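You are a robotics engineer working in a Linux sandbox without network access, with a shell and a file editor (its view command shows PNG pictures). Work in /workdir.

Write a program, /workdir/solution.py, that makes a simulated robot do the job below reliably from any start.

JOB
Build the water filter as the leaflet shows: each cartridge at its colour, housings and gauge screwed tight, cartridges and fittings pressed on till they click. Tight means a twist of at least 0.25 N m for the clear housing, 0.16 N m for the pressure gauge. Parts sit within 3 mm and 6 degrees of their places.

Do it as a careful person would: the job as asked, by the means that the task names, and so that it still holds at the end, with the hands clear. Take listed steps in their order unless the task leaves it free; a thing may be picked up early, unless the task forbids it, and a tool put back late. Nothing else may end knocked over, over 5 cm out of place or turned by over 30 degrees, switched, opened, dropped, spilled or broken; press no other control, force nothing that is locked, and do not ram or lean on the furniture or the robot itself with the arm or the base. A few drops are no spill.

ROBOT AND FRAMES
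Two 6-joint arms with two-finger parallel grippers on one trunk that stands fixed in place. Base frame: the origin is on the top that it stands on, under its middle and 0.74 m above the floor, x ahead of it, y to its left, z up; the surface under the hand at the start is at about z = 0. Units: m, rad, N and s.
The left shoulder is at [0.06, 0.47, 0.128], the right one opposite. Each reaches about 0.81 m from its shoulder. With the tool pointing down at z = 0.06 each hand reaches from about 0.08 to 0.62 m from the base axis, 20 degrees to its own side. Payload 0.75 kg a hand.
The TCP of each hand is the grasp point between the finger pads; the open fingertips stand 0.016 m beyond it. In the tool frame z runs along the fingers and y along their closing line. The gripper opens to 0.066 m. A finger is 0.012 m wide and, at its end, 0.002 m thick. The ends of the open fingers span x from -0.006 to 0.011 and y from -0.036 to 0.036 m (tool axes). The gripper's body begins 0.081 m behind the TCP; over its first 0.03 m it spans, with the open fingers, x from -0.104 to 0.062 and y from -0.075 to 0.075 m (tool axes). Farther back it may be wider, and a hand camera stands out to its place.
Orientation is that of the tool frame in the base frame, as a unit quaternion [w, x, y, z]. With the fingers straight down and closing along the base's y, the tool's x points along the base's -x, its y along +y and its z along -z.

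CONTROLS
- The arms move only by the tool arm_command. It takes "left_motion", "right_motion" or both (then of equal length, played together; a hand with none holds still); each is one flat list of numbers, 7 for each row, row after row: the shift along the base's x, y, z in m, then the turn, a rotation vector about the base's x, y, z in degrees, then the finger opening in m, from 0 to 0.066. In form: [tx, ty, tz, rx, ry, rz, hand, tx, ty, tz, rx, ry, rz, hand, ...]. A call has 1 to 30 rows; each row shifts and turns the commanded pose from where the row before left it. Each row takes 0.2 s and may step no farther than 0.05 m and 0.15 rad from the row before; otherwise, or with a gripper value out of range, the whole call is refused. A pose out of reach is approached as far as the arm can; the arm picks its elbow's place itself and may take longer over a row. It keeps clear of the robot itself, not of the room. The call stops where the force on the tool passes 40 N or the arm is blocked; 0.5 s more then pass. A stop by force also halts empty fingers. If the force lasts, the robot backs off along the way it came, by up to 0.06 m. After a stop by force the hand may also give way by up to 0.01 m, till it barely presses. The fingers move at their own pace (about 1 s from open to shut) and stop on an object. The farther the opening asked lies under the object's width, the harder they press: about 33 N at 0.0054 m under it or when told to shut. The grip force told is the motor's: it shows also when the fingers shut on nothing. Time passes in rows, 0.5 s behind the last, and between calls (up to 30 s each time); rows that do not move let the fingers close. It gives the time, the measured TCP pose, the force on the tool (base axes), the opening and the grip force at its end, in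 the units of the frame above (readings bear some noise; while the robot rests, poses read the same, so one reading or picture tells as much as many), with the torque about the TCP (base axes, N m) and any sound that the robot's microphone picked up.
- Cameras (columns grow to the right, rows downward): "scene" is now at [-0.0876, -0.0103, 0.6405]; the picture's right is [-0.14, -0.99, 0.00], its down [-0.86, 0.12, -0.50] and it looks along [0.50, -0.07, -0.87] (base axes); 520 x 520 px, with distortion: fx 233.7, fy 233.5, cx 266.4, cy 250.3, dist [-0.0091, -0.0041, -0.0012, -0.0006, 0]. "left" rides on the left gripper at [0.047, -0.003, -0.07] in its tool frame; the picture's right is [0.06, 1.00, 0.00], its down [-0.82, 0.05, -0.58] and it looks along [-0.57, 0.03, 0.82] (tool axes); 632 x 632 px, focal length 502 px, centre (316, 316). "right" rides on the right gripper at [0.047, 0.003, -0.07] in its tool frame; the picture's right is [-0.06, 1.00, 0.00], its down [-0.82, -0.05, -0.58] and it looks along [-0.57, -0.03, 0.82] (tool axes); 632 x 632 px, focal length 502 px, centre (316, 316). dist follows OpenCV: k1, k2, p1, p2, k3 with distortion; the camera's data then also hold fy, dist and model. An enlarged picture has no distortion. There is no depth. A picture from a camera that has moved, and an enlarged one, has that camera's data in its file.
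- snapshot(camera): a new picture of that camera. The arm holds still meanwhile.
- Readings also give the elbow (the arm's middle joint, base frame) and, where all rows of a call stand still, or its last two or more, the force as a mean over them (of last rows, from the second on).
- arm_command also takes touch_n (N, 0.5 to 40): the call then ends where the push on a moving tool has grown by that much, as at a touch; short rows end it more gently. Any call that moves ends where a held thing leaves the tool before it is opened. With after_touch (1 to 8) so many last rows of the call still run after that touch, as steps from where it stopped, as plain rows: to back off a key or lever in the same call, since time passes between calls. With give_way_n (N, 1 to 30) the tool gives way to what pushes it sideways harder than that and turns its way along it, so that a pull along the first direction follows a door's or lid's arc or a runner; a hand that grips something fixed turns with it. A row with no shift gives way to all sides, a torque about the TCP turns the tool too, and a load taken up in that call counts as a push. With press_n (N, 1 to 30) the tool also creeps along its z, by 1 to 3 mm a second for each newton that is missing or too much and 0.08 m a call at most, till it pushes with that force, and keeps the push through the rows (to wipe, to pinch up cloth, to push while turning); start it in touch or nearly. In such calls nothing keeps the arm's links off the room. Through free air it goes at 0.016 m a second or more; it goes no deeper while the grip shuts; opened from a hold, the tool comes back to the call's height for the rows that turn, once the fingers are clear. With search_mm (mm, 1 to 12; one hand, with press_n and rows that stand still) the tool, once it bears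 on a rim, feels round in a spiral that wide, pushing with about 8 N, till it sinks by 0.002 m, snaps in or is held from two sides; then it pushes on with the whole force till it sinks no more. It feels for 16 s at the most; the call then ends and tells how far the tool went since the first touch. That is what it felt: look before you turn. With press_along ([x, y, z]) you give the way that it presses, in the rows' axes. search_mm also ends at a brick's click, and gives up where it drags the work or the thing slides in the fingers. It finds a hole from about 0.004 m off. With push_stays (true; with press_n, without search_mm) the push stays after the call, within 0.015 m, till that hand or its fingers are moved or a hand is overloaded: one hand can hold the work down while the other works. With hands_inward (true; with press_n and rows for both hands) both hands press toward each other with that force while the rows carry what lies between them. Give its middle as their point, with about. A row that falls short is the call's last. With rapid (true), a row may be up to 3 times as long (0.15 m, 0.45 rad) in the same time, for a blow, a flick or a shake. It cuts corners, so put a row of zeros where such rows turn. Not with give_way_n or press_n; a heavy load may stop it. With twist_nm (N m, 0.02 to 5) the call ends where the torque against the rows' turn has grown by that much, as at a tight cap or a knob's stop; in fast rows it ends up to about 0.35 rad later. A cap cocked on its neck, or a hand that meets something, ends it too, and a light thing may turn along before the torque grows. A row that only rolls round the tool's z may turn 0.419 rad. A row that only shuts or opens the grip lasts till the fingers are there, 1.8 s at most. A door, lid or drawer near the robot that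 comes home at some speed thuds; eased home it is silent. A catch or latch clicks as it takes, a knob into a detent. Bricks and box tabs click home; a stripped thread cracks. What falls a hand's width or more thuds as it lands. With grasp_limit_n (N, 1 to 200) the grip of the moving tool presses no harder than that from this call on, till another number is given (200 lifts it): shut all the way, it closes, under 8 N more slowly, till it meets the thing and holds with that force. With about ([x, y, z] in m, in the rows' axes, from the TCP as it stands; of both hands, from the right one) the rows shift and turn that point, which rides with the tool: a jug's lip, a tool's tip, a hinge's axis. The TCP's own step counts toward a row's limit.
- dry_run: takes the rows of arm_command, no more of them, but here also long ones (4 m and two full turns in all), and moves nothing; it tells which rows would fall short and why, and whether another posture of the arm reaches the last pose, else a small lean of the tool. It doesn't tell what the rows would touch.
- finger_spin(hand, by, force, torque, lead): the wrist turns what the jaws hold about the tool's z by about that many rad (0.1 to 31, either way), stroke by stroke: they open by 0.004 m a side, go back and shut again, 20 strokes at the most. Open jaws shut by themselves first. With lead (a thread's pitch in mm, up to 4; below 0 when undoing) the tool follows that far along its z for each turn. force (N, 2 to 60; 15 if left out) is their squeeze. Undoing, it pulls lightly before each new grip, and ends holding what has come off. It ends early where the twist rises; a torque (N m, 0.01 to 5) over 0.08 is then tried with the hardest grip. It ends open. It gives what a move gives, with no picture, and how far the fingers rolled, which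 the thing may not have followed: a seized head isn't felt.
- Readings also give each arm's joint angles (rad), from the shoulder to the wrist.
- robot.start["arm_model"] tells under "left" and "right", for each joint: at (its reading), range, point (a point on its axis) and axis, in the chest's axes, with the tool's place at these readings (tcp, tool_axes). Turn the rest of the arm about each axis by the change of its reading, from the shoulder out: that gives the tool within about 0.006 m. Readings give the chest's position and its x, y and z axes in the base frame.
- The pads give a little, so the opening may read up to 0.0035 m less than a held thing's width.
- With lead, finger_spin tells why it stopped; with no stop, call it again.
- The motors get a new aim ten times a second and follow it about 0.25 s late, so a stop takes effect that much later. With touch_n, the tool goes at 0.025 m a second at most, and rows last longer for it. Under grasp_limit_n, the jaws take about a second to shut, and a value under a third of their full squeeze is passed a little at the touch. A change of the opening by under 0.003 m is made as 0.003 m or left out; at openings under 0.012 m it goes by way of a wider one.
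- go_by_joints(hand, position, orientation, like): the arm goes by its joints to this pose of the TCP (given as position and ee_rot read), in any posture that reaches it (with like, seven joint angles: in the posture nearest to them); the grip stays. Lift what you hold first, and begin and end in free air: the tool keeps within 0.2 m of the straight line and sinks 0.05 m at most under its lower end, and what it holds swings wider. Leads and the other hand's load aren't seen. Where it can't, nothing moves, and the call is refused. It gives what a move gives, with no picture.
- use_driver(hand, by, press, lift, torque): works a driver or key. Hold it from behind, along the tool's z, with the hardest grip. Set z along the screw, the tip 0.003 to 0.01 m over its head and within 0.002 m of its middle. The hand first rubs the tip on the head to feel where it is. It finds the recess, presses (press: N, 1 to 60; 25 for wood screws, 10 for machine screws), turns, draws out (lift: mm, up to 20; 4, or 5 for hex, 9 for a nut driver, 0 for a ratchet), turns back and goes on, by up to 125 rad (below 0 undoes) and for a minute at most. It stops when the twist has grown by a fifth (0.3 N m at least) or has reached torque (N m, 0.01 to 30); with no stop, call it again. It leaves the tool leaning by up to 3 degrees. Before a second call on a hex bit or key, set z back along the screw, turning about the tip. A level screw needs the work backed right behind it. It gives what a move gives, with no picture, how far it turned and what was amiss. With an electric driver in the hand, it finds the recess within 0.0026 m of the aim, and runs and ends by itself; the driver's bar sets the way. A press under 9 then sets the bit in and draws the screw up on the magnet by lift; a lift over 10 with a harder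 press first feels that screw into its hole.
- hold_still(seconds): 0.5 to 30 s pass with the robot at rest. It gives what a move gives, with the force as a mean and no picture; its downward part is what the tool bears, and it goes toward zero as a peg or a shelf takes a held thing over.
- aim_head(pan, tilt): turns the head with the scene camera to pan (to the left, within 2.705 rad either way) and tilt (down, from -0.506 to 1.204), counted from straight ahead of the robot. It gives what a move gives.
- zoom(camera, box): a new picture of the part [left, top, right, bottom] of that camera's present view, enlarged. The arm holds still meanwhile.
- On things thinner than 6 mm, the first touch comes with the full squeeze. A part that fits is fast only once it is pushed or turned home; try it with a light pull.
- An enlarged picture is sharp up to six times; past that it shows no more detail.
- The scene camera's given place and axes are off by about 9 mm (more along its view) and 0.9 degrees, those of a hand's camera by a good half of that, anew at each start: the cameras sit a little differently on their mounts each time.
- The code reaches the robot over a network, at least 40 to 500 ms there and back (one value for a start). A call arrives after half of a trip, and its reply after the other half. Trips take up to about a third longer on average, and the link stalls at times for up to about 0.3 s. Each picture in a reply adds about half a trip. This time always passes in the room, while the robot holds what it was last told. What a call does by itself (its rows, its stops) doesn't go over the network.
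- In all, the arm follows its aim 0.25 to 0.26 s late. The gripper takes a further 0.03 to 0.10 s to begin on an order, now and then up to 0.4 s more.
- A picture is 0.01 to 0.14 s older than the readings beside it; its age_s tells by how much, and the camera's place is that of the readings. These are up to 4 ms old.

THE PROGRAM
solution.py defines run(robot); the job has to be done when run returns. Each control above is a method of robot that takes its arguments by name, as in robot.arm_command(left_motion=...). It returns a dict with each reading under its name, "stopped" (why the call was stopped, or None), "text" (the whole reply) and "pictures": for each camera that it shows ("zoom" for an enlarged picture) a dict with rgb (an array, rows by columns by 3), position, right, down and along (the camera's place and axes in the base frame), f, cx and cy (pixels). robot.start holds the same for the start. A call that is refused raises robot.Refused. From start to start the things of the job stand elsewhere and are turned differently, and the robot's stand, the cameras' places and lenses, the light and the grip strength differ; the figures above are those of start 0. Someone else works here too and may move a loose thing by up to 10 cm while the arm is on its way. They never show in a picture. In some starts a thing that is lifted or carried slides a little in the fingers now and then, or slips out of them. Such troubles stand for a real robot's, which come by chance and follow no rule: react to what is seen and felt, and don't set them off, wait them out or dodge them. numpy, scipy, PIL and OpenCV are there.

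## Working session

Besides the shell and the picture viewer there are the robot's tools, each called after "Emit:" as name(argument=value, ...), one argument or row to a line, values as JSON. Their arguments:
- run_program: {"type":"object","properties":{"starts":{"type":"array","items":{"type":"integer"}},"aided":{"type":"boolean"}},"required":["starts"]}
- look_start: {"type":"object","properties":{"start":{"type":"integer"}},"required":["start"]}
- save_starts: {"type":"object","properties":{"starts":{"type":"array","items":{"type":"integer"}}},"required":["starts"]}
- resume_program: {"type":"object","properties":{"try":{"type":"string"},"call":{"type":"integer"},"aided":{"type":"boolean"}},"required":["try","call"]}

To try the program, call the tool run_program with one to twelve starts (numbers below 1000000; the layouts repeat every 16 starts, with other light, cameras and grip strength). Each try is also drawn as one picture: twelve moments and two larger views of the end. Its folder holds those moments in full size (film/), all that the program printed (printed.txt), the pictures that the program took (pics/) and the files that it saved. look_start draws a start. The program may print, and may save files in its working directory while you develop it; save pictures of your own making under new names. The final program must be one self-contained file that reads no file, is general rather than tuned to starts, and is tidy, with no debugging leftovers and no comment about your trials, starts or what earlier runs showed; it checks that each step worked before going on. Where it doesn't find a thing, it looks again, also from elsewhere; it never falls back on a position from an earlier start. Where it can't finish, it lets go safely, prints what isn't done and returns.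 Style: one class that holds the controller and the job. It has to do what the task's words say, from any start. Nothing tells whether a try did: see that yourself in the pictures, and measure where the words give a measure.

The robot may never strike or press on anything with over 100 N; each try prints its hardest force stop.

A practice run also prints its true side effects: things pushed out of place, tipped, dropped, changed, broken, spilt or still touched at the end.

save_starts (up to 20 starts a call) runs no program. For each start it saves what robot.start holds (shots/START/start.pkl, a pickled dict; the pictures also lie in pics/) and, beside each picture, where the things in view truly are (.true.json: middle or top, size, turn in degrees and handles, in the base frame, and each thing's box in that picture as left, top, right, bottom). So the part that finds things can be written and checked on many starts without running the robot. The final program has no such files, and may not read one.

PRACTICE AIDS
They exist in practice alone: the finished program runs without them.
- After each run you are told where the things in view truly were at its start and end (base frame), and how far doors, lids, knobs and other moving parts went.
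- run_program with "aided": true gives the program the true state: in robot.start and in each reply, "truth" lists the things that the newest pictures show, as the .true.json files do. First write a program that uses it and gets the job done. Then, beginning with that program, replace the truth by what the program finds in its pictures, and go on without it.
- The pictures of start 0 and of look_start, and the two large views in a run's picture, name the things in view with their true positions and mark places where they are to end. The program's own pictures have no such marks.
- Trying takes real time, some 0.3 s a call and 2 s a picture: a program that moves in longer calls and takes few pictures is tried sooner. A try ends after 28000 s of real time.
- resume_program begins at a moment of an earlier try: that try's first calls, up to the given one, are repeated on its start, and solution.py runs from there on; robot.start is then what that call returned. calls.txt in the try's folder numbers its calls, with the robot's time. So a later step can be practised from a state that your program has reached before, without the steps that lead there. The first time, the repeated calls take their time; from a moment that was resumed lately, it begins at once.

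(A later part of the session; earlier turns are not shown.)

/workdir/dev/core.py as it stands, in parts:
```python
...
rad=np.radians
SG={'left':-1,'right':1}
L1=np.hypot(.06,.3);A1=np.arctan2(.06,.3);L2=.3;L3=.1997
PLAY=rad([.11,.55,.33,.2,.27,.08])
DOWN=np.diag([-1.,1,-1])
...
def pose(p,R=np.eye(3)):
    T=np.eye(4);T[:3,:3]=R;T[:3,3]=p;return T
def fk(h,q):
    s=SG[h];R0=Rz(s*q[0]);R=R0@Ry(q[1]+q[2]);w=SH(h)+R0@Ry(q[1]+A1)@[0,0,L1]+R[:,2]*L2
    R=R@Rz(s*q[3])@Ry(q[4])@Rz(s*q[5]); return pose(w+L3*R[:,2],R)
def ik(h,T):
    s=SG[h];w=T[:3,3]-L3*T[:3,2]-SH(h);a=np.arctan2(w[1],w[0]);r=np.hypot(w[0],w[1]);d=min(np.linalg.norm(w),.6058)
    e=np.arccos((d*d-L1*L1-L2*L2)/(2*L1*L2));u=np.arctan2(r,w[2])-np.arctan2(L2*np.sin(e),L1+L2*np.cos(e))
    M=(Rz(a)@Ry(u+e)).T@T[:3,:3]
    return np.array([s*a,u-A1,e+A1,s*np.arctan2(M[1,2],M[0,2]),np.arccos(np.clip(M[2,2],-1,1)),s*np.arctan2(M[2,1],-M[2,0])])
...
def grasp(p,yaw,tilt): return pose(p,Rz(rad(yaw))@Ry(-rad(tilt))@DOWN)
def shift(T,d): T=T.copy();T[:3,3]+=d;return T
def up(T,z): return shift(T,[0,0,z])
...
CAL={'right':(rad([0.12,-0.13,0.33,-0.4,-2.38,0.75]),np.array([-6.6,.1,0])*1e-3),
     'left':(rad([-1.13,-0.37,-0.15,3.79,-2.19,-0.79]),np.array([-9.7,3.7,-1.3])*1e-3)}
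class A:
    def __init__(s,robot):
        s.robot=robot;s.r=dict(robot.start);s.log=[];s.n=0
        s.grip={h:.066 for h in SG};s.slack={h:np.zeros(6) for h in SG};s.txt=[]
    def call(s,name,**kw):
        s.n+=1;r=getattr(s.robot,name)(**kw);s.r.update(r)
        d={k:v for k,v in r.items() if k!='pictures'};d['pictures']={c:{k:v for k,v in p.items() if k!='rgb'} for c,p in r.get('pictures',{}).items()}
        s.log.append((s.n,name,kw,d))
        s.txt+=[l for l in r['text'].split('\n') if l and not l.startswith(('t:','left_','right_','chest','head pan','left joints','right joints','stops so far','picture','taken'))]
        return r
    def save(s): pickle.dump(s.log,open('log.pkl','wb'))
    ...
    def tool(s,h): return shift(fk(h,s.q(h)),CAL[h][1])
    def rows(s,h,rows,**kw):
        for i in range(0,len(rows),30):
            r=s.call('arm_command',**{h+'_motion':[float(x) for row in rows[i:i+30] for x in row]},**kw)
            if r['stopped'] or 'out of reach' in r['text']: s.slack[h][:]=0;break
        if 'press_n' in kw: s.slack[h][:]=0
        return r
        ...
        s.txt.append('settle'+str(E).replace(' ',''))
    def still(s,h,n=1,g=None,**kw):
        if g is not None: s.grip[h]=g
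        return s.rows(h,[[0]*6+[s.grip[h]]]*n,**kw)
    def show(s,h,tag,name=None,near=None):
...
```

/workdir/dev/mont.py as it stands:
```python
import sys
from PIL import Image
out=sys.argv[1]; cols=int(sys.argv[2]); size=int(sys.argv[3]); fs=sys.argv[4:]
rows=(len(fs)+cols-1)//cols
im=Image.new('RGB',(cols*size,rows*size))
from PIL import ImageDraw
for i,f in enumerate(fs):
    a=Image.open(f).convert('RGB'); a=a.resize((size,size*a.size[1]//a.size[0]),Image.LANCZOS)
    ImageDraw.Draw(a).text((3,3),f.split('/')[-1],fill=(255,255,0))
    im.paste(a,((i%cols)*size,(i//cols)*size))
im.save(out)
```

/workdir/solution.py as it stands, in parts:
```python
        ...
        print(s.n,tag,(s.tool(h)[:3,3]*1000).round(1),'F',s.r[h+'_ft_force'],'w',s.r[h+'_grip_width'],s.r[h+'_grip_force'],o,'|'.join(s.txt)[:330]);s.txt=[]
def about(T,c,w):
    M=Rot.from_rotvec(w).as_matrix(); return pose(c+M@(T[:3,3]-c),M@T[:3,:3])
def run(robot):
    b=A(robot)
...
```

```bash
cd /workdir; tail -1 runs/013_start4/calls.txt; python3 - <<'EOF'
s=open('dev/core.py').read()
a=s.index("    def rows("); b=s.index("    def still(")
new='''    def read(s,h):
        w,x,y,z=s.r[h+'_ee_rot'];return pose(s.r[h+'_position'],Rot.from_quat([x,y,z,w]).as_matrix())
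    def sync(s,h):
        T=s.read(h);s.call('go_by_joints',hand=h,position=list(s.r[h+'_position']),orientation=list(s.r[h+'_ee_rot']),like=list(s.r[h+'_joint angles']));s.aim[h]=T
    def rows(s,h,rows,**kw):
        for i in range(0,len(rows),30):
            r=s.call('arm_command',**{h+'_motion':[float(x) for row in rows[i:i+30] for x in row]},**kw)
            if r['stopped'] or 'out of reach' in r['text'] or 'press_n' in kw: s.aim[h]=s.read(h);break
        return r
    def play(s,h,qs,**kw):
        rows=[];a=s.aim[h]
        for q in qs:
            b=fk(h,q);d=b[:3,3]-a[:3,3];w=Rot.from_matrix(b[:3,:3]@a[:3,:3].T).as_rotvec()
            m=int(np.ceil(max(np.linalg.norm(d)/.0495,np.linalg.norm(w)/.148,1e-3)))
            rows+=[[*(d/m),*np.degrees(w/m),s.grip[h]]]*m;a=b
        s.aim[h]=a
        return s.rows(h,rows,**kw)
    def move(s,h,*goals,g=None,step=.04,**kw):
        if g is not None: s.grip[h]=g
        q=s.q(h);qs=[q];lag=ik(h,s.aim[h])-q+CAL[h][0]
        for i,G in enumerate(goals):
            G=shift(G,-CAL[h][1]);T0=fk(h,q);qg=ik(h,G);d=G[:3,3]-T0[:3,3]
            ang=max(Rot.from_matrix(G[:3,:3]@T0[:3,:3].T).magnitude(),abs(qg[5]-q[5])*.7)
            n=int(np.ceil(max(np.linalg.norm(d)/step,ang/.13,1e-3)));ts=list(np.arange(1,n+1)/n)
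            if i==len(goals)-1 and np.linalg.norm(d)/n>.008: ts[-1:]=[1-.45/n,1-.12/n,1]
            for t in ts: qs.append(ik(h,pose(T0[:3,3]+d*t,fk(h,q+(qg-q)*t)[:3,:3])))
            q=qg
        out=[]
        for q0,q1 in zip(qs,qs[1:]):
            d=q1-q0;sg=np.sign(d);edge=np.clip(lag*sg,PLAY,PLAY*1.6)*sg
            lag=lag+(edge-lag)*np.clip(abs(d)/rad(.06),0,1)**2
            out.append(q1-CAL[h][0]+lag)
        return s.play(h,out,**kw)
    def settle(s,h,G,tol=.0007,n=4,**kw):
        E=[]
        for i in range(n):
            r=s.move(h,G,**kw);e=s.tool(h)[:3,3]-G[:3,3];E.append(np.round(e*1000,1).tolist())
            if r['stopped'] or (np.linalg.norm(e[:2])<tol and abs(e[2])<1.5*tol): break
        s.txt.append('settle'+str(E).replace(' ',''))
'''
s=s[:a]+new+s[b:]
s=s.replace("s.slack={h:np.zeros(6) for h in SG};s.txt=[]","s.txt=[];s.aim={}\n        for h in SG: s.sync(h)").replace("PLAY=rad([.11,.55,.33,.2,.27,.08])","PLAY=rad([.11,.6,.38,.2,.27,.08])")
s+='''def about(T,c,w):
    M=Rot.from_rotvec(w).as_matrix(); return pose(c+M@(T[:3,3]-c),M@T[:3,:3])
'''
open('dev/core.py','w').write(s)
EOF
cat > dev/test.py <<'EOF'
def carry(b,h,name,c,z,yaw,tilt,op,seat,yaw2,clear):
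    c=np.array([*c,0]);G=grasp(c+[0,0,z],yaw,tilt);b.sync(h)
    b.move(h,up(G,.13),g=op); b.move(h,up(G,.012)); b.settle(h,G,step=.004,tol=.001); b.show(h,'at')
    b.still(h,1,g=0); b.show(h,'shut',name,c); G=b.tool(h); c[:2]=b.last['centre'][:2]
    S=about(shift(G,seat-c),seat,[0,0,rad(yaw2-yaw)])
    b.move(h,up(G,clear),step=.03); b.move(h,up(S,clear-seat[2])); return S
def run(robot):
    b=A(robot); base=np.array([.365,-.05,0])
    b.move('right',up(b.tool('right'),.1),grasp([.25,-.5,.28],0,0))
    h='left'
    for name,c,sy,yaw,tilt,yaw2 in [('white cartridge',(.331,.273),.082,-36,0,-53),('green cartridge',(.445,.196),-.082,-35,42,-61)]:
        seat=base+[.02,sy,.053]
        S=carry(b,h,name,c,.076,yaw,tilt,.06,seat,yaw2,.155)
        b.move(h,up(S,.03)); b.settle(h,up(S,.019),step=.004); b.show(h,'over',name)
        b.still(h,5,press_n=22,search_mm=3,press_along=[0,0,-1]); b.show(h,'search',name)
        b.still(h,1,g=.06); b.move(h,up(S,.08)); b.show(h,'end',name)
    b.move('left',grasp([.25,.5,.25],0,0))
    h='right'; name='clear housing'; seat=base+[.02,-.082,.039]
    S=carry(b,h,name,(.498,-.248),.120,27,10,.066,seat,46,.155)
    b.settle(h,up(S,.108),step=.004); b.show(h,'above',name)
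    b.move(h,up(S,.03),step=.01);  b.settle(h,up(S,.018),step=.004); b.show(h,'over',name)
    b.still(h,5,press_n=8,search_mm=3,press_along=[0,0,-1]); b.show(h,'search',name)
    b.still(h,1,g=.066); b.show(h,'open',name)
    b.save()
EOF
cat dev/core.py dev/test.py > solution.py
```

```text
212 369.2 s snapshot
```

Emit:
resume_program(
  try="013_start4",
  call=212,
  aided=true,
)

```text
start 4: the program ran to its end; ended at 497 s after 74 calls; force stops 0; side effects: wf housing2 is still touched; picture: runs/014_start4/film.png
truly, at the start (base frame, m): red seal ring middle [0.54, -0.013, 0.015], turned -93.0 degrees; red seal ring middle [0.536, -0.084, 0.015], turned -93.0 degrees; red seal ring middle [0.531, -0.156, 0.015], turned -93.0 degrees; white cartridge middle [0.331, 0.273, 0.044], turned -148.0 degrees; clear housing middle [0.207, -0.241, 0.064], turned -25.0 degrees; black cartridge middle [0.256, 0.207, 0.044], turned -44.0 degrees; clear housing middle [0.26, -0.343, 0.064], turned -61.0 degrees; green cartridge middle [0.445, 0.196, 0.044], turned 124.0 degrees; clear housing middle [0.498, -0.248, 0.064], turned -87.0 degrees; inlet elbow middle [0.207, 0.397, 0.018], turned -48.0 degrees; blue knob middle [0.425, -0.465, 0.014], turned -32.0 degrees; swan neck spout middle [0.393, -0.311, 0.07], turned 117.0 degrees; yellow month wheel middle [0.185, 0.296, 0.007], turned -155.0 degrees; pressure gauge middle [0.479, 0.384, 0.017], turned -106.0 degrees; filter base middle [0.365, -0.05, 0.035], turned -90.0 degrees; ring rest middle [0.536, -0.084, 0.006], turned -93.0 degrees
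truly, at the end (base frame, m): red seal ring middle [0.54, -0.013, 0.015], turned -93.0 degrees; red seal ring middle [0.39, -0.045, 0.05], turned -78.0 degrees; red seal ring middle [0.385, -0.132, 0.036], turned -54.0 degrees; white cartridge middle [0.384, 0.032, 0.098], turned -166.0 degrees; clear housing middle [0.207, -0.241, 0.064], turned -25.0 degrees; black cartridge middle [0.256, 0.207, 0.044], turned -44.0 degrees; clear housing middle [0.26, -0.343, 0.064], turned -61.0 degrees; green cartridge middle [0.382, -0.128, 0.103], turned 121.0 degrees; clear housing middle [0.414, -0.156, 0.12], turned -74.0 degrees; inlet elbow middle [0.4, 0.116, 0.052], turned -91.0 degrees; blue knob middle [0.327, -0.202, 0.047], turned 12.0 degrees; swan neck spout middle [0.393, -0.311, 0.07], turned 117.0 degrees; yellow month wheel middle [0.319, -0.05, 0.04], turned -164.0 degrees; pressure gauge middle [0.327, 0.102, 0.05], turned -147.0 degrees; filter base middle [0.365, -0.05, 0.035], turned -90.0 degrees; ring rest middle [0.535, -0.085, 0.006], turned -93.0 degrees
[-0.7,-0.0,-3.4]]
12 shut [329.2 272.4  73.5] F [1.8, -1.5, 0.1] w 0.0345 29.2 TRUE [0.33, 0.272, 0.045] y-148.0 t0 
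20 over [383.4  33.  141.8] F [1.7, -3.3, 9.4] w 0.0345 29.8 TRUE [0.384, 0.034, 0.113] y-165.0 t1 settle[[-1.5,1.3,-2.7],[-1.1,0.5,-3.6],[-0.8,0.2,-3.5],[-0.9,0.4,-3.7]]
22 search [384.6  31.6 125.4] F [-0.4, -0.3, 0.2] w 0.0345 28.7 TRUE [0.386, 0.032, 0.097] y-165.0 t1 the left tool went since the first touch: [0.0013, -0.0018, -0.016]|heard: snap|stopped in row 5 (left hand): it sank and bears again, or is held from two sides; the commanded pose is now the measured one
25 end [380.9  36.1 176.7] F [1.8, -2.8, -1.1] w 0.0595 0.0 TRUE [0.385, 0.032, 0.097] y-165.0 t1 left hand out of reach, approached as far as the arm can: row 3 (row 3: the arm is stretched; short by 0.012 m and 0.0 rad)
32 at [444.2 196.3  71.5] F [-0.1, 0.4, -0.7] w 0.0595 0.1  settle[[-3.7,2.3,-9.5],[-2.9,1.5,-9.4],[-1.7,2.0,-6.5],[-0.8,0.3,-4.5]]
34 shut [445.7 196.1  72.8] F [0.9, 0.0, -0.1] w 0.0345 28.6 TRUE [0.446, 0.196, 0.045] y125.0 t0 
42 over [ 383.2 -130.8  137.7] F [-1.6, 3.9, -1.6] w 0.0345 28.5 TRUE [0.384, -0.13, 0.111] y99.0 t2 settle[[-1.4,1.6,-2.4],[-0.5,-0.8,-9.1],[-1.0,0.2,-8.9],[-1.5,0.9,-7.1]]
44 search [ 385.7 -134.8  127.7] F [0.6, -0.7, 2.3] w 0.0345 29.6 TRUE [0.386, -0.134, 0.101] y98.0 t3 the left tool went since the first touch: [0.0013, -0.0023, -0.006]|stopped in row 5 (left hand): it sank and bears again, or is held from two sides; the commanded pose is now the measured one
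47 end [ 386.3 -134.2  197.1] F [2.2, -4.4, -0.5] w 0.0605 0.0 TRUE [0.385, -0.132, 0.102] y98.0 t0 
55 at [ 498.  -249.1  113.8] F [5.0, 1.3, -0.2] w 0.066 0.1  settle[[-1.5,0.6,-8.6],[-1.4,-1.7,-8.5],[-0.7,-0.8,-7.0],[0.0,-1.1,-6.2]]
57 shut [ 498.1 -248.9  114.3] F [1.6, 0.8, 0.6] w 0.0525 28.9 TRUE [0.498, -0.248, 0.064] y-87.0 t0 
64 above [ 407.  -153.5  250.4] F [7.4, -3.4, -2.5] w 0.0525 29.6 TRUE [0.408, -0.155, 0.2] y-71.0 t3 settle[[23.7,-21.4,-11.5],[22.5,-21.9,-12.2],[22.6,-20.7,-11.6],[21.6,-20.7,-10.9]]
70 over [ 411.2 -159.8  169. ] F [5.2, -9.1, -1.3] w 0.0527 29.3 TRUE [0.414, -0.161, 0.119] y-71.0 t4 settle[[26.3,-26.6,-2.3],[25.7,-27.1,-2.1],[24.6,-28.2,-2.0],[25.8,-27.0,-2.3]]
72 search [ 410.8 -158.7  168.4] F [2.8, -5.9, 4.4] w 0.0527 29.4 TRUE [0.415, -0.158, 0.119] y-70.0 t5 the right tool went since the first touch: [-0.0022, -0.0018, -0.0005]
74 open [ 404.7 -151.8  166.9] F [0.9, -5.3, 1.7] w 0.066 1.0 TRUE [0.414, -0.156, 0.12] y-74.0 t6
```

```bash
cd /workdir; R=$(ls -d runs/* | tail -1); head -6 $R/printed.txt | cut -c1-450; python3 dev/mont.py dev/a.png 5 360 $R/[01]*.png
```

```text
10 at [330.3 273.   72.6] F [0.4, -0.1, -1.0] w 0.0597 0.0  settle[[-2.3,1.5,-7.6],[-2.8,1.9,-6.6],[-0.0,0.6,-4.3],[-0.7,-0.0,-3.4]]
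12 shut [329.2 272.4  73.5] F [1.8, -1.5, 0.1] w 0.0345 29.2 TRUE [0.33, 0.272, 0.045] y-148.0 t0 
20 over [383.4  33.  141.8] F [1.7, -3.3, 9.4] w 0.0345 29.8 TRUE [0.384, 0.034, 0.113] y-165.0 t1 settle[[-1.5,1.3,-2.7],[-1.1,0.5,-3.6],[-0.8,0.2,-3.5],[-0.9,0.4,-3.7]]
22 search [384.6  31.6 125.4] F [-0.4, -0.3, 0.2] w 0.0345 28.7 TRUE [0.386, 0.032, 0.097] y-165.0 t1 the left tool went since the first touch: [0.0013, -0.0018, -0.016]|heard: snap|stopped in row 5 (left hand): it sank and bears again, or is held from two sides; the commanded pose is now the measured one
25 end [380.9  36.1 176.7] F [1.8, -2.8, -1.1] w 0.0595 0.0 TRUE [0.385, 0.032, 0.097] y-165.0 t1 left hand out of reach, approached as far as the arm can: row 3 (row 3: the arm is stretched; short by 0.012 m and 0.0 rad)
32 at [444.2 196.3  71.5] F [-0.1, 0.4, -0.7] w 0.0595 0.1  settle[[-3.7,2.3,-9.5],[-2.9,1.5,-9.4],[-1.7,2.0,-6.5],[-0.8,0.3,-4.5]]
```

View /workdir/dev/a.png

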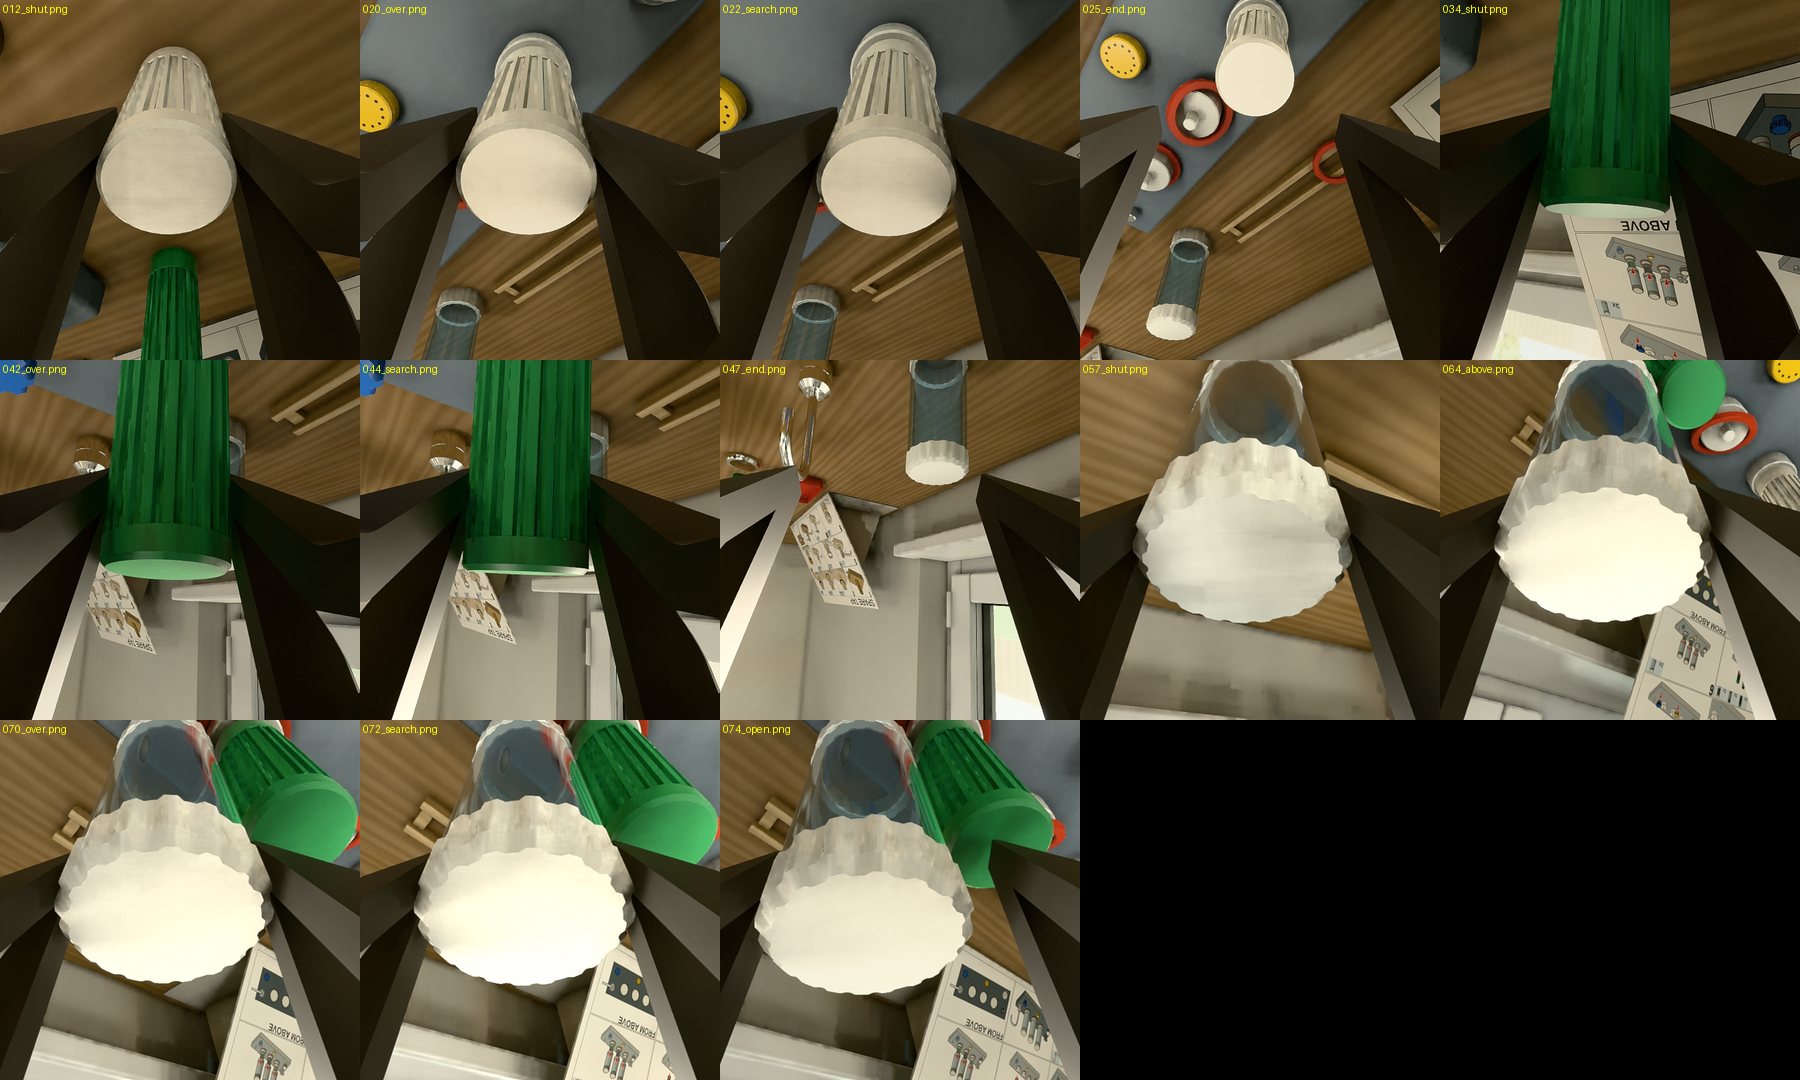

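```bash
cd /workdir; cat > dev/lag.py <<'EOF'
import sys; sys.path.insert(0,'dev')
from core import *
log=pickle.load(open(sys.argv[1]+'/log.pkl','rb')); h=sys.argv[2]; C=None; qp=0
for n,name,kw,d in log:
    if h+'_ee_rot' not in d: continue
    w,x,y,z=d[h+'_ee_rot'];T=pose(d[h+'_position'],Rot.from_quat([x,y,z,w]).as_matrix()); q=ik(h,T)
    if name=='go_by_joints' and kw['hand']==h:
        w,x,y,z=kw['orientation'];C=pose(kw['position'],Rot.from_quat([x,y,z,w]).as_matrix()); print(n,'GO',(1000*(T[:3,3]-C[:3,3])).round(1),d['t'],[l for l in d['text'].split('\n') if not l.startswith(('t:','left_','right_','chest','head','left j','right j'))]); qp=q
    if name!='arm_command' or h+'_motion' not in kw: continue
    if d['stopped'] or 'out of reach' in d['text']: C=T.copy(); qp=q; print(n,'reset'); continue
    if C is None: continue
    rows=np.reshape(kw[h+'_motion'],(-1,7))
    for r in rows:
        C[:3,3]+=r[:3]; C[:3,:3]=Rot.from_rotvec(rad(r[3:6])).as_matrix()@C[:3,:3]
    qc=ik(h,C)
    print(n,len(rows),np.degrees(q[1:3]).round(0),'dq',np.degrees(q-qp)[:5].round(1),'lag',np.degrees(qc-q).round(2)[:5],(1000*(C-T)[:3,3]).round(1),d[h+'_ft_force']); qp=q
EOF
python3 dev/lag.py runs/014_start4 left;  python3 dev/lag.py runs/014_start4 right | head -12
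```

```text
1 GO [-0.1  0.  -0.5] 370.1 []
4 GO [-0.3  0.1 -1. ] 376.1 []
5 8 [-2. 98.] dq [ 42.2  22.2 -11.1  -0.2 -10. ] lag [ 0.15  0.12 -1.42  0.08  0.37] [ 3.  -3.6  6.5] [-2.6, 1.5, -1.5]
6 5 [  4. 114.] dq [  0.1   6.2  15.8   0.1 -22. ] lag [ 0.04 -0.11 -0.19  0.15  0.15] [ 0.2 -1.   1.5] [-0.8, 0.1, 2.0]
7 2 [  6. 115.] dq [-0.1  1.3  1.   0.  -2. ] lag [-0.11 -0.36 -0.04  0.12 -0.08] [ 0.8 -0.3  2.2] [0.6, -1.4, 1.5]
8 3 [  6. 115.] dq [-0.  -0.1 -0.1  0.1  0.4] lag [-0.06 -1.49 -0.66 -0.05  0.04] [ 4.5 -2.7 11.6] [0.5, -0.1, -1.5]
9 2 [  5. 115.] dq [ 0.  -0.3 -0.1 -0.3 -0.6] lag [-0.01 -1.53 -0.81 -0.07  0.12] [ 4.8 -3.3 12.7] [0.0, -0.4, -2.6]
10 2 [  5. 115.] dq [ 0.1 -0.1 -0.1  0.   0.2] lag [-0.14 -1.42 -0.75  0.32  0.49] [ 3.1 -2.5 11.7] [0.4, -0.1, -1.0]
11 1 [  5. 115.] dq [ 0.1 -0.1 -0.1  0.1  0.4] lag [-0.27 -1.36 -0.63  0.22  0.1 ] [ 4.2 -2.  10.8] [1.8, -1.5, 0.1]
13 8 [-2. 93.] dq [ -0.   -7.1 -22.    0.2  29.9] lag [-0.24 -1.31 -0.42 -0.   -0.36] [1.1 0.9 9.7] [-0.5, 0.2, -2.2]
14 9 [49. 16.] dq [ 17.1  51.  -76.9  -0.3  25.1] lag [ 0.08  0.78 -2.15 -0.13  1.28] [-0.8  0.3  2.9] [-0.9, 0.9, -0.9]
15 4 [51. 26.] dq [ -0.1   1.7  10.4   0.1 -10.1] lag [ 0.09 -0.8   0.22 -0.17 -0.73] [ 0.9 -1.6  6.3] [-2.6, 3.5, 5.7]
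16 1 [47. 32.] dq [ 0.1 -3.3  6.1 -0.1 -4.3] lag [ 0.06 -0.49 -0.73 -0.23 -0.16] [ 1.5 -1.7  8.3] [0.6, -1.0, 8.5]
17 1 [48. 32.] dq [ 0.   0.2 -0.2 -0.1 -0.1] lag [-0.06  0.72 -1.54 -0.21  0.66] [ 2.  -0.7  0.9] [-5.0, 6.1, 6.2]
18 1 [48. 31.] dq [-0.   0.7 -1.3 -0.   0.9] lag [-0.18  0.18 -0.28 -0.13 -0.03] [ 2.2  0.6 -0.3] [-1.1, 1.3, 9.4]
19 1 [48. 32.] dq [-0.1 -0.5  1.   0.2 -0.7] lag [-0.19 -0.63 -0.28 -0.18 -0.05] [2.3 0.9 7.4] [1.7, -3.3, 9.4]
21 reset
23 1 [44. 43.] dq [ 0.  -0.1  0.2 -0.2 -0.1] lag [-0.04  0.1  -0.18  0.15  0.13] [-0.1 -0.2  0. ] [1.0, -1.5, 1.0]
24 reset
26 GO [ 0.3  0.  -9.7] 404.2 []
27 9 [  1. 106.] dq [-17.9 -51.8  88.4   0.2 -77.8] lag [ 0.06 -1.36 -1.29 -0.17 -0.55] [ 4.2 -3.4 21.7] [0.0, -0.2, -2.7]
28 6 [ 11. 118.] dq [  0.2   9.8  11.5  -1.1 -22.8] lag [ 0.11 -0.45 -0.15  0.12 -0.01] [ 0.5 -1.6  4.6] [0.3, 0.4, 1.5]
29 1 [ 12. 119.] dq [ 0.   1.   0.8  0.6 -1.6] lag [ 0.1  -0.07 -0.14 -0.22 -0.48] [ 1.4 -2.   2.5] [-0.2, -1.4, 1.4]
30 3 [ 12. 119.] dq [ 0.   0.1  0.  -0.2 -0.5] lag [ 0.06 -1.38 -0.94 -0.45 -0.13] [ 5.8 -4.6 17.7] [0.2, -0.4, -1.3]
31 3 [ 11. 118.] dq [-0.1 -0.3 -0.4 -0.8  0.8] lag [ 0.07 -1.49 -0.75  0.27 -0.21] [ 4.7 -4.5 17.6] [1.6, -0.5, -2.7]
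32 2 [ 11. 118.] dq [-0.1 -0.  -0.1  2.3 -0.5] lag [ 0.18 -1.45 -0.66 -1.46 -0.29] [ 4.7 -4.  17. ] [-0.1, 0.4, -0.7]
33 1 [ 11. 118.] dq [ 0.1 -0.  -0.1 -3.  -0.4] lag [ 0.05 -1.44 -0.61  1.51  0.08] [ 3.  -3.9 15.7] [0.9, 0.0, -0.1]
35 8 [ -0. 101.] dq [  0.  -11.5 -16.6   1.8  29. ] lag [-0.02 -1.59 -0.92 -0.04  0.32] [ 0.1  0.3 19.3] [0.4, -0.5, -3.1]
36 11 [55. 16.] dq [ 25.9  55.  -85.6   0.2  31.9] lag [ 0.2  -0.83 -2.   -0.13  0.35] [-1.8 -0.7 23.3] [0.7, -2.1, -0.2]
37 4 [47. 42.] dq [  0.1  -8.3  26.3  -0.4 -19.1] lag [ 0.2  -0.7  -0.77 -0.24 -0.38] [-0.3 -3.3 14.9] [-1.5, 4.4, -1.4]
38 2 [47. 44.] dq [ 0.1 -0.1  1.5 -0.  -1.9] lag [ 0.16 -0.54  0.03 -0.26 -0.84] [-0.2 -2.5  8.1] [-0.2, 0.6, 0.8]
39 1 [47. 44.] dq [ 0.   0.6  0.3  0.  -1.2] lag [ 0.01  0.1  -1.02 -0.33  0.33] [ 1.6 -1.3  5.7] [-1.5, 1.7, 2.4]
40 3 [47. 44.] dq [ 0.  -0.  -0.2 -0.2  0.6] lag [-0.11 -1.09 -1.05 -0.23  0.47] [ 2.4 -0.3 19.9] [0.6, -2.4, -0.1]
41 3 [47. 43.] dq [ 0.1  0.1 -0.7 -0.2  1.1] lag [-0.26 -1.55 -0.31  0.36 -0.5 ] [ 2.6 -0.7 21.9] [-1.6, 3.9, -1.6]
43 reset
45 1 [46. 48.] dq [-0.  -0.1  0.1  0.4 -0.1] lag [ 0.02  0.05 -0.11 -0.35  0.09] [0.6 0.2 0.1] [1.9, -1.8, 0.9]
46 4 [53. 20.] dq [ -0.2   6.8 -27.3   0.6  22.6] lag [-0.06 -1.34  1.9   0.06 -0.54] [-0.7  2.3  3.5] [2.2, -4.4, -0.5]
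48 19 [-30. 111.] dq [-68.3 -82.9  91.1   0.5  32.6] lag [-0.42  0.84  1.8  -0.09 -1.48] [  1.6   2.  -12.2] [-0.4, -0.2, -1.8]
2 GO [-0.4 -0.4 -3.2] 371.0 []
3 17 [-29. 108.] dq [-59.6 -70.   58.   -0.4  11. ] lag [-0.73 -0.44 -1.3   0.02  0.52] [-0.2 -2.4  8. ] [0.1, 1.1, -2.1]
49 GO [ 0.   0.  -0.1] 439.2 []
50 11 [23. 56.] dq [ 34.9  52.6 -51.6   0.1  -9.5] lag [-0.02 -0.04 -1.51  0.34  0.41] [1.5 1.8 8.5] [-5.5, -3.0, -2.4]
51 5 [23. 78.] dq [ -0.1   0.2  22.2   0.1 -22.6] lag [-0.17 -0.66  0.34  0.34 -0.46] [ 0.3 -0.3  4. ] [0.5, -0.2, 2.3]
52 1 [23. 80.] dq [-0.   0.   1.8  0.3 -2.4] lag [-0.23 -1.48  0.1   0.1  -0.3 ] [ 1.5 -1.  12.2] [2.4, 2.3, 1.0]
53 3 [23. 80.] dq [-0.1 -0.1  0.  -0.4  0.2] lag [-0.18 -1.72 -0.71 -0.01  0.12] [ 3.4 -0.1 18.6] [-0.7, -0.1, -1.3]
54 3 [23. 80.] dq [-0.1 -0.1 -0.2  0.3 -0.1] lag [-0.08 -1.66 -0.76  0.1  -0.12] [ 3.8  1.5 18.6] [-0.2, 1.2, -1.3]
55 2 [23. 80.] dq [-0.  -0.1 -0.  -0.2 -0.1] lag [ 0.15 -1.59 -0.75 -0.12 -0.03] [ 2.9  2.5 17.9] [5.0, 1.3, -0.2]
56 1 [23. 80.] dq [ 0.   0.  -0.1 -0.   0.1] lag [ 0.14 -1.6  -0.64 -0.11 -0.13] [ 2.8  2.3 17.4] [1.6, 0.8, 0.6]
58 8 [25. 49.] dq [  0.    2.  -31.4  -0.2  30.7] lag [ 0.1  -0.19 -1.21  0.06  0.33] [0.2 1.3 8. ] [-6.4, -2.8, -4.5]
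59 7 [20. 58.] dq [15.7 -5.6  9.7 -1.1 -3.7] lag [ 3.43 -2.15 -0.71  1.52 -0.04] [-25.4  21.7  21.5] [5.3, -6.0, -4.3]
```

```bash
cd /workdir
python3 - <<'EOF'
s=open('dev/core.py').read()
a=s.index("    def sync("); b=s.index("    def settle(")
new='''    def rows(s,h,rows,**kw):
        for i in range(0,len(rows),30):
            r=s.call('arm_command',**{h+'_motion':[float(x) for row in rows[i:i+30] for x in row]},**kw)
            if r['stopped'] or 'out of reach' in r['text'] or 'press_n' in kw: s.aim[h]=s.read(h);s.mid[h]=np.zeros(6);break
        return r
    def play(s,h,qs,**kw):
        rows=[];a=s.aim[h]
        for q in qs:
            b=fk(h,q);d=b[:3,3]-a[:3,3];w=Rot.from_matrix(b[:3,:3]@a[:3,:3].T).as_rotvec()
            m=int(np.ceil(max(np.linalg.norm(d)/.0495,np.linalg.norm(w)/.148,1e-3)))
            rows+=[[*(d/m),*np.degrees(w/m),s.grip[h]]]*m;a=b
        s.aim[h]=a
        return s.rows(h,rows,**kw)
    def lag(s,h): return ik(h,s.aim[h])-ik(h,s.read(h))
    def move(s,h,*goals,g=None,step=.04,**kw):
        if g is not None: s.grip[h]=g
        q=first=s.q(h);qs=[q];lag=s.lag(h)
        for i,G in enumerate(goals):
            G=shift(G,-CAL[h][1]);T0=fk(h,q);qg=ik(h,G);d=G[:3,3]-T0[:3,3]
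            ang=max(Rot.from_matrix(G[:3,:3]@T0[:3,:3].T).magnitude(),abs(qg[5]-q[5])*.7)
            n=int(np.ceil(max(np.linalg.norm(d)/step,ang/.13,1e-3)));ts=list(np.arange(1,n+1)/n)
            if i==len(goals)-1 and np.linalg.norm(d)/n>.008: ts[-1:]=[1-.45/n,1-.12/n,1]
            for t in ts: qs.append(ik(h,pose(T0[:3,3]+d*t,fk(h,q+(qg-q)*t)[:3,:3])))
            q=qg
        out=[]
        for q0,q1 in zip(qs,qs[1:]):
            d=q1-q0;lag=lag+(s.mid[h]+np.sign(d)*PLAY-lag)*np.clip(abs(d)/rad(.06),0,1)**2
            out.append(q1-CAL[h][0]+lag)
        r=s.play(h,out,**kw)
        lag=s.lag(h);went=s.q(h)-first;s.mid[h]=np.clip(s.mid[h],lag-PLAY,lag+PLAY)
        if step<.01 and not r['stopped']:
            k=(went*np.sign(d)>rad(.1));s.mid[h][k]=(lag-np.sign(d)*PLAY)[k]
        return r
'''
s=s[:a]+new+s[b:]
s=s.replace("s.aim={}\n        for h in SG: s.sync(h)","s.aim={h:s.read(h) for h in SG};s.mid={h:np.zeros(6) for h in SG}").replace("PLAY=rad([.11,.6,.38,.2,.27,.08])","PLAY=rad([.12,.68,.38,.2,.27,.08])")
open('dev/core.py','w').write(s)
EOF
cat > dev/test.py <<'EOF'
def carry(b,h,name,c,z,yaw,tilt,op,seat,yaw2,clear):
    c=np.array([*c,0]);G=grasp(c+[0,0,z],yaw,tilt)
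    b.move(h,up(G,.13),g=op); b.move(h,up(G,.025)); b.move(h,up(G,.008),step=.006); b.settle(h,G,step=.004,tol=.001); b.show(h,'at')
    b.still(h,1,g=0); b.show(h,'shut',name,c); G=b.tool(h); c[:2]=b.last['centre'][:2]
    S=about(shift(G,seat-c),seat,[0,0,rad(yaw2-yaw)])
    b.move(h,up(G,clear),step=.03); b.move(h,up(S,clear-seat[2])); return S
def run(robot):
    b=A(robot); base=np.array([.365,-.05,0])
    b.move('right',up(b.tool('right'),.1),grasp([.25,-.5,.28],0,0))
    h='left'
    for name,c,sy,yaw,tilt,yaw2 in [('green cartridge',(.445,.196),-.082,-35,42,-61)]:
        seat=base+[.02,sy,.053]
        S=carry(b,h,name,c,.076,yaw,tilt,.06,seat,yaw2,.155)
        b.move(h,up(S,.045)); b.move(h,up(S,.028),step=.006); b.settle(h,up(S,.021),step=.004); b.show(h,'over',name)
        b.still(h,5,press_n=22,search_mm=3,press_along=[0,0,-1]); b.show(h,'search',name)
        b.still(h,10,press_n=26,press_along=[0,0,-1]); b.show(h,'press',name)
        b.still(h,1,g=.06); b.move(h,up(S,.08)); b.show(h,'end',name)
    b.move('left',grasp([.25,.5,.25],0,0))
    h='right'; name='clear housing'; seat=base+[.02,-.082,.039]
    S=carry(b,h,name,(.498,-.248),.120,27,10,.066,seat,46,.175)
    b.move(h,up(S,.118),step=.006); b.settle(h,up(S,.11),step=.004); b.show(h,'above',name)
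    b.move(h,up(S,.04),step=.012); b.move(h,up(S,.026),step=.005); b.settle(h,up(S,.019),step=.004); b.show(h,'over',name)
    b.still(h,5,press_n=8,search_mm=3,press_along=[0,0,-1]); b.show(h,'search',name)
    b.still(h,1,g=.066); b.show(h,'open',name)
    G=grasp([*seat[:2],b.last['centre'][2]+.064-.006],46,0); b.settle(h,G,step=.004); b.show(h,'regrip',name)
    for k in range(4):
        b.call('finger_spin',hand=h,by=6,force=30,torque=.3,lead=2); b.show(h,'spin',name); print(b.r['right_wrist_torque'])
    b.save()
EOF
cat dev/core.py dev/test.py > solution.py
```

```text
(no output)
```

Emit:
resume_program(
  try="013_start4",
  call=212,
  aided=true,
)

```text
start 4: the program ran to its end; ended at 596 s after 65 calls; force stops 0; side effects: none; picture: runs/015_start4/film.png
truly, at the start (base frame, m): red seal ring middle [0.54, -0.013, 0.015], turned -93.0 degrees; red seal ring middle [0.536, -0.084, 0.015], turned -93.0 degrees; red seal ring middle [0.531, -0.156, 0.015], turned -93.0 degrees; white cartridge middle [0.331, 0.273, 0.044], turned -148.0 degrees; clear housing middle [0.207, -0.241, 0.064], turned -25.0 degrees; black cartridge middle [0.256, 0.207, 0.044], turned -44.0 degrees; clear housing middle [0.26, -0.343, 0.064], turned -61.0 degrees; green cartridge middle [0.445, 0.196, 0.044], turned 124.0 degrees; clear housing middle [0.498, -0.248, 0.064], turned -87.0 degrees; inlet elbow middle [0.207, 0.397, 0.018], turned -48.0 degrees; blue knob middle [0.425, -0.465, 0.014], turned -32.0 degrees; swan neck spout middle [0.393, -0.311, 0.07], turned 117.0 degrees; yellow month wheel middle [0.185, 0.296, 0.007], turned -155.0 degrees; pressure gauge middle [0.479, 0.384, 0.017], turned -106.0 degrees; filter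 base middle [0.365, -0.05, 0.035], turned -90.0 degrees; ring rest middle [0.536, -0.084, 0.006], turned -93.0 degrees
truly, at the end (base frame, m): red seal ring middle [0.54, -0.013, 0.015], turned -93.0 degrees; red seal ring middle [0.389, -0.047, 0.05], turned -79.0 degrees; red seal ring middle [0.383, -0.134, 0.036], turned -55.0 degrees; white cartridge middle [0.331, 0.273, 0.044], turned -148.0 degrees; clear housing middle [0.207, -0.241, 0.064], turned -25.0 degrees; black cartridge middle [0.256, 0.207, 0.044], turned -44.0 degrees; clear housing middle [0.26, -0.343, 0.064], turned -61.0 degrees; green cartridge middle [0.486, 0.009, 0.018], turned 15.0 degrees; clear housing middle [0.383, -0.133, 0.103], turned 101.0 degrees; inlet elbow middle [0.4, 0.115, 0.052], turned -92.0 degrees; blue knob middle [0.325, -0.203, 0.047], turned 12.0 degrees; swan neck spout middle [0.393, -0.311, 0.07], turned 117.0 degrees; yellow month wheel middle [0.318, -0.051, 0.04], turned -165.0 degrees; pressure gauge middle [0.327, 0.101, 0.05], turned -148.0 degrees; filter base middle [0.364, -0.051, 0.035], turned -90.0 degrees; ring rest middle [0.536, -0.085, 0.006], turned -93.0 degrees
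truly, parts that move: third window handle turns from 0 (shut) to 90 (open) degrees: 0 at the start, 0 to 0 on the way, 0 at the end
10.6  17.3 234. ] F [0.4, 2.1, 2.5] w 0.0345 29.5 TRUE [0.412, 0.018, 0.204] y110.0 t1 left hand out of reach, approached as far as the arm can: row 1, 2, 3, 4, 5 (row 1: the arm would meet the robot's body; short by 0.0 m and 0.0 rad)
20 press [410.6  17.2 233.8] F [0.2, 2.8, 2.4] w 0.0345 28.7 TRUE [0.412, 0.018, 0.204] y110.0 t1 left hand out of reach, approached as far as the arm can: row 1 (row 1: the arm would meet the robot's body; short by 0.0 m and 0.0 rad)
23 end [419.9  24.7 232.5] F [1.7, 4.4, 2.1] w 0.0595 0.1 TRUE [0.486, 0.009, 0.018] y15.0 t90 heard: thud|left hand out of reach, approached as far as the arm can: row 1 (row 1: the arm would meet the other arm; short by 0.027 m and 0.035 rad)
31 at [ 497.4 -250.   121.9] F [-3.9, -1.9, -0.9] w 0.066 0.1  settle[[-1.5,-0.3,-2.9],[0.0,0.3,-2.1],[-0.8,-0.7,1.1],[-0.6,-2.0,1.9]]
33 shut [ 497.5 -249.   121.5] F [-3.3, -1.7, 1.4] w 0.0537 29.1 TRUE [0.498, -0.248, 0.064] y-87.0 t0 
41 above [ 385.1 -133.7  271.4] F [-4.1, -3.5, -4.6] w 0.0537 28.2 TRUE [0.386, -0.133, 0.214] y-68.0 t0 settle[[0.6,0.6,-0.2],[-0.3,-0.9,-1.0],[0.0,-1.8,-0.7],[0.2,-0.6,0.9]]
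48 over [ 384.6 -132.8  178. ] F [3.9, 2.3, 0.2] w 0.0537 28.6 TRUE [0.385, -0.132, 0.121] y-67.0 t0 settle[[1.1,0.1,4.6],[0.5,0.6,-0.4],[-1.0,-0.4,-1.2],[-0.2,0.3,-1.5]]
50 search [ 383.6 -133.6  167.7] F [-5.9, -14.1, 10.4] w 0.0537 29.7 TRUE [0.385, -0.132, 0.11] y-69.0 t0 the right tool went since the first touch: [-0.0007, -0.0005, -0.0004]
52 open [ 379.7 -128.   160.9] F [-0.4, -5.3, 1.5] w 0.066 1.0 TRUE [0.385, -0.132, 0.111] y-68.0 t0 
57 regrip [ 379.  -128.7  163.4] F [1.7, 4.1, -17.0] w 0.0655 0.1 TRUE [0.384, -0.132, 0.111] y-77.0 t0 settle[[-3.1,6.1,-14.0],[-3.9,5.4,-6.4],[-4.1,5.1,-6.2],[-6.0,3.3,-5.6]]
59 spin [ 381.6 -132.1  141.8] F [-1.6, -1.0, -0.8] w 0.0655 0.0 TRUE [0.384, -0.133, 0.108] y-57.0 t0 fingers rolled: 6.004|strokes: 4
[0.05, -0.09, 0.04]
61 spin [ 381.8 -133.3  145.4] F [-1.0, -1.2, -0.8] w 0.0658 0.1 TRUE [0.384, -0.133, 0.105] y-41.0 t0 fingers rolled: 6.004|strokes: 3
[0.08, -0.09, -0.01]
63 spin [ 383.9 -133.5  145.6] F [-1.1, -1.1, -1.3] w 0.0655 0.0 TRUE [0.384, -0.133, 0.103] y101.0 t0 fingers rolled: 3.595|strokes: 3|stopped: the twist at the wrist rose to the torque asked for
[0.08, -0.12, -0.01]
65 spin [ 381.2 -132.6  145.9] F [1.2, 0.4, 0.3] w 0.0658 0.0 TRUE [0.383, -0.133, 0.103] y101.0 t0 fingers rolled: 0.0|strokes: 2|stopped: the twist at the wrist rose to the torque asked for
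[-0.04, 0.08, 0.0]
```

```bash
cd /workdir; R=$(ls -d runs/* | tail -1); head -7 $R/printed.txt | cut -c1-450; python3 dev/mont.py dev/a.png 5 360 $R/[01]*.png
```

```text
5 at [445.1 196.   75.3] F [0.1, -0.3, 1.0] w 0.0597 0.0  right hand out of reach, approached as far as the arm can: row 3 (row 3: the arm is stretched; short by 0.006 m and 0.0 rad)|settle[[0.1,-0.0,-0.7]]
7 shut [445.  195.9  75.1] F [-1.0, 0.6, 3.0] w 0.0345 28.8 TRUE [0.445, 0.196, 0.044] y125.0 t0 
16 over [409.   17.3 236.6] F [-2.5, 4.0, -1.1] w 0.0345 28.6 TRUE [0.41, 0.018, 0.206] y109.0 t1 left hand out of reach, approached as far as the arm can: row 5 (row 5: the arm would meet the other arm; short by 0.004 m and 0.0 rad)|left hand out of reach, approached as far as the arm can: row 1 (row 1: the arm would meet the other arm; short by 0.037 m and 0.035 rad)|left hand out of reach, approached as far as the arm can
18 search [410.6  17.3 234. ] F [0.4, 2.1, 2.5] w 0.0345 29.5 TRUE [0.412, 0.018, 0.204] y110.0 t1 left hand out of reach, approached as far as the arm can: row 1, 2, 3, 4, 5 (row 1: the arm would meet the robot's body; short by 0.0 m and 0.0 rad)
20 press [410.6  17.2 233.8] F [0.2, 2.8, 2.4] w 0.0345 28.7 TRUE [0.412, 0.018, 0.204] y110.0 t1 left hand out of reach, approached as far as the arm can: row 1 (row 1: the arm would meet the robot's body; short by 0.0 m and 0.0 rad)
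23 end [419.9  24.7 232.5] F [1.7, 4.4, 2.1] w 0.0595 0.1 TRUE [0.486, 0.009, 0.018] y15.0 t90 heard: thud|left hand out of reach, approached as far as the arm can: row 1 (row 1: the arm would meet the other arm; short by 0.027 m and 0.035 rad)
31 at [ 497.4 -250.   121.9] F [-3.9, -1.9, -0.9] w 0.066 0.1  settle[[-1.5,-0.3,-2.9],[0.0,0.3,-2.1],[-0.8,-0.7,1.1],[-0.6,-2.0,1.9]]
```

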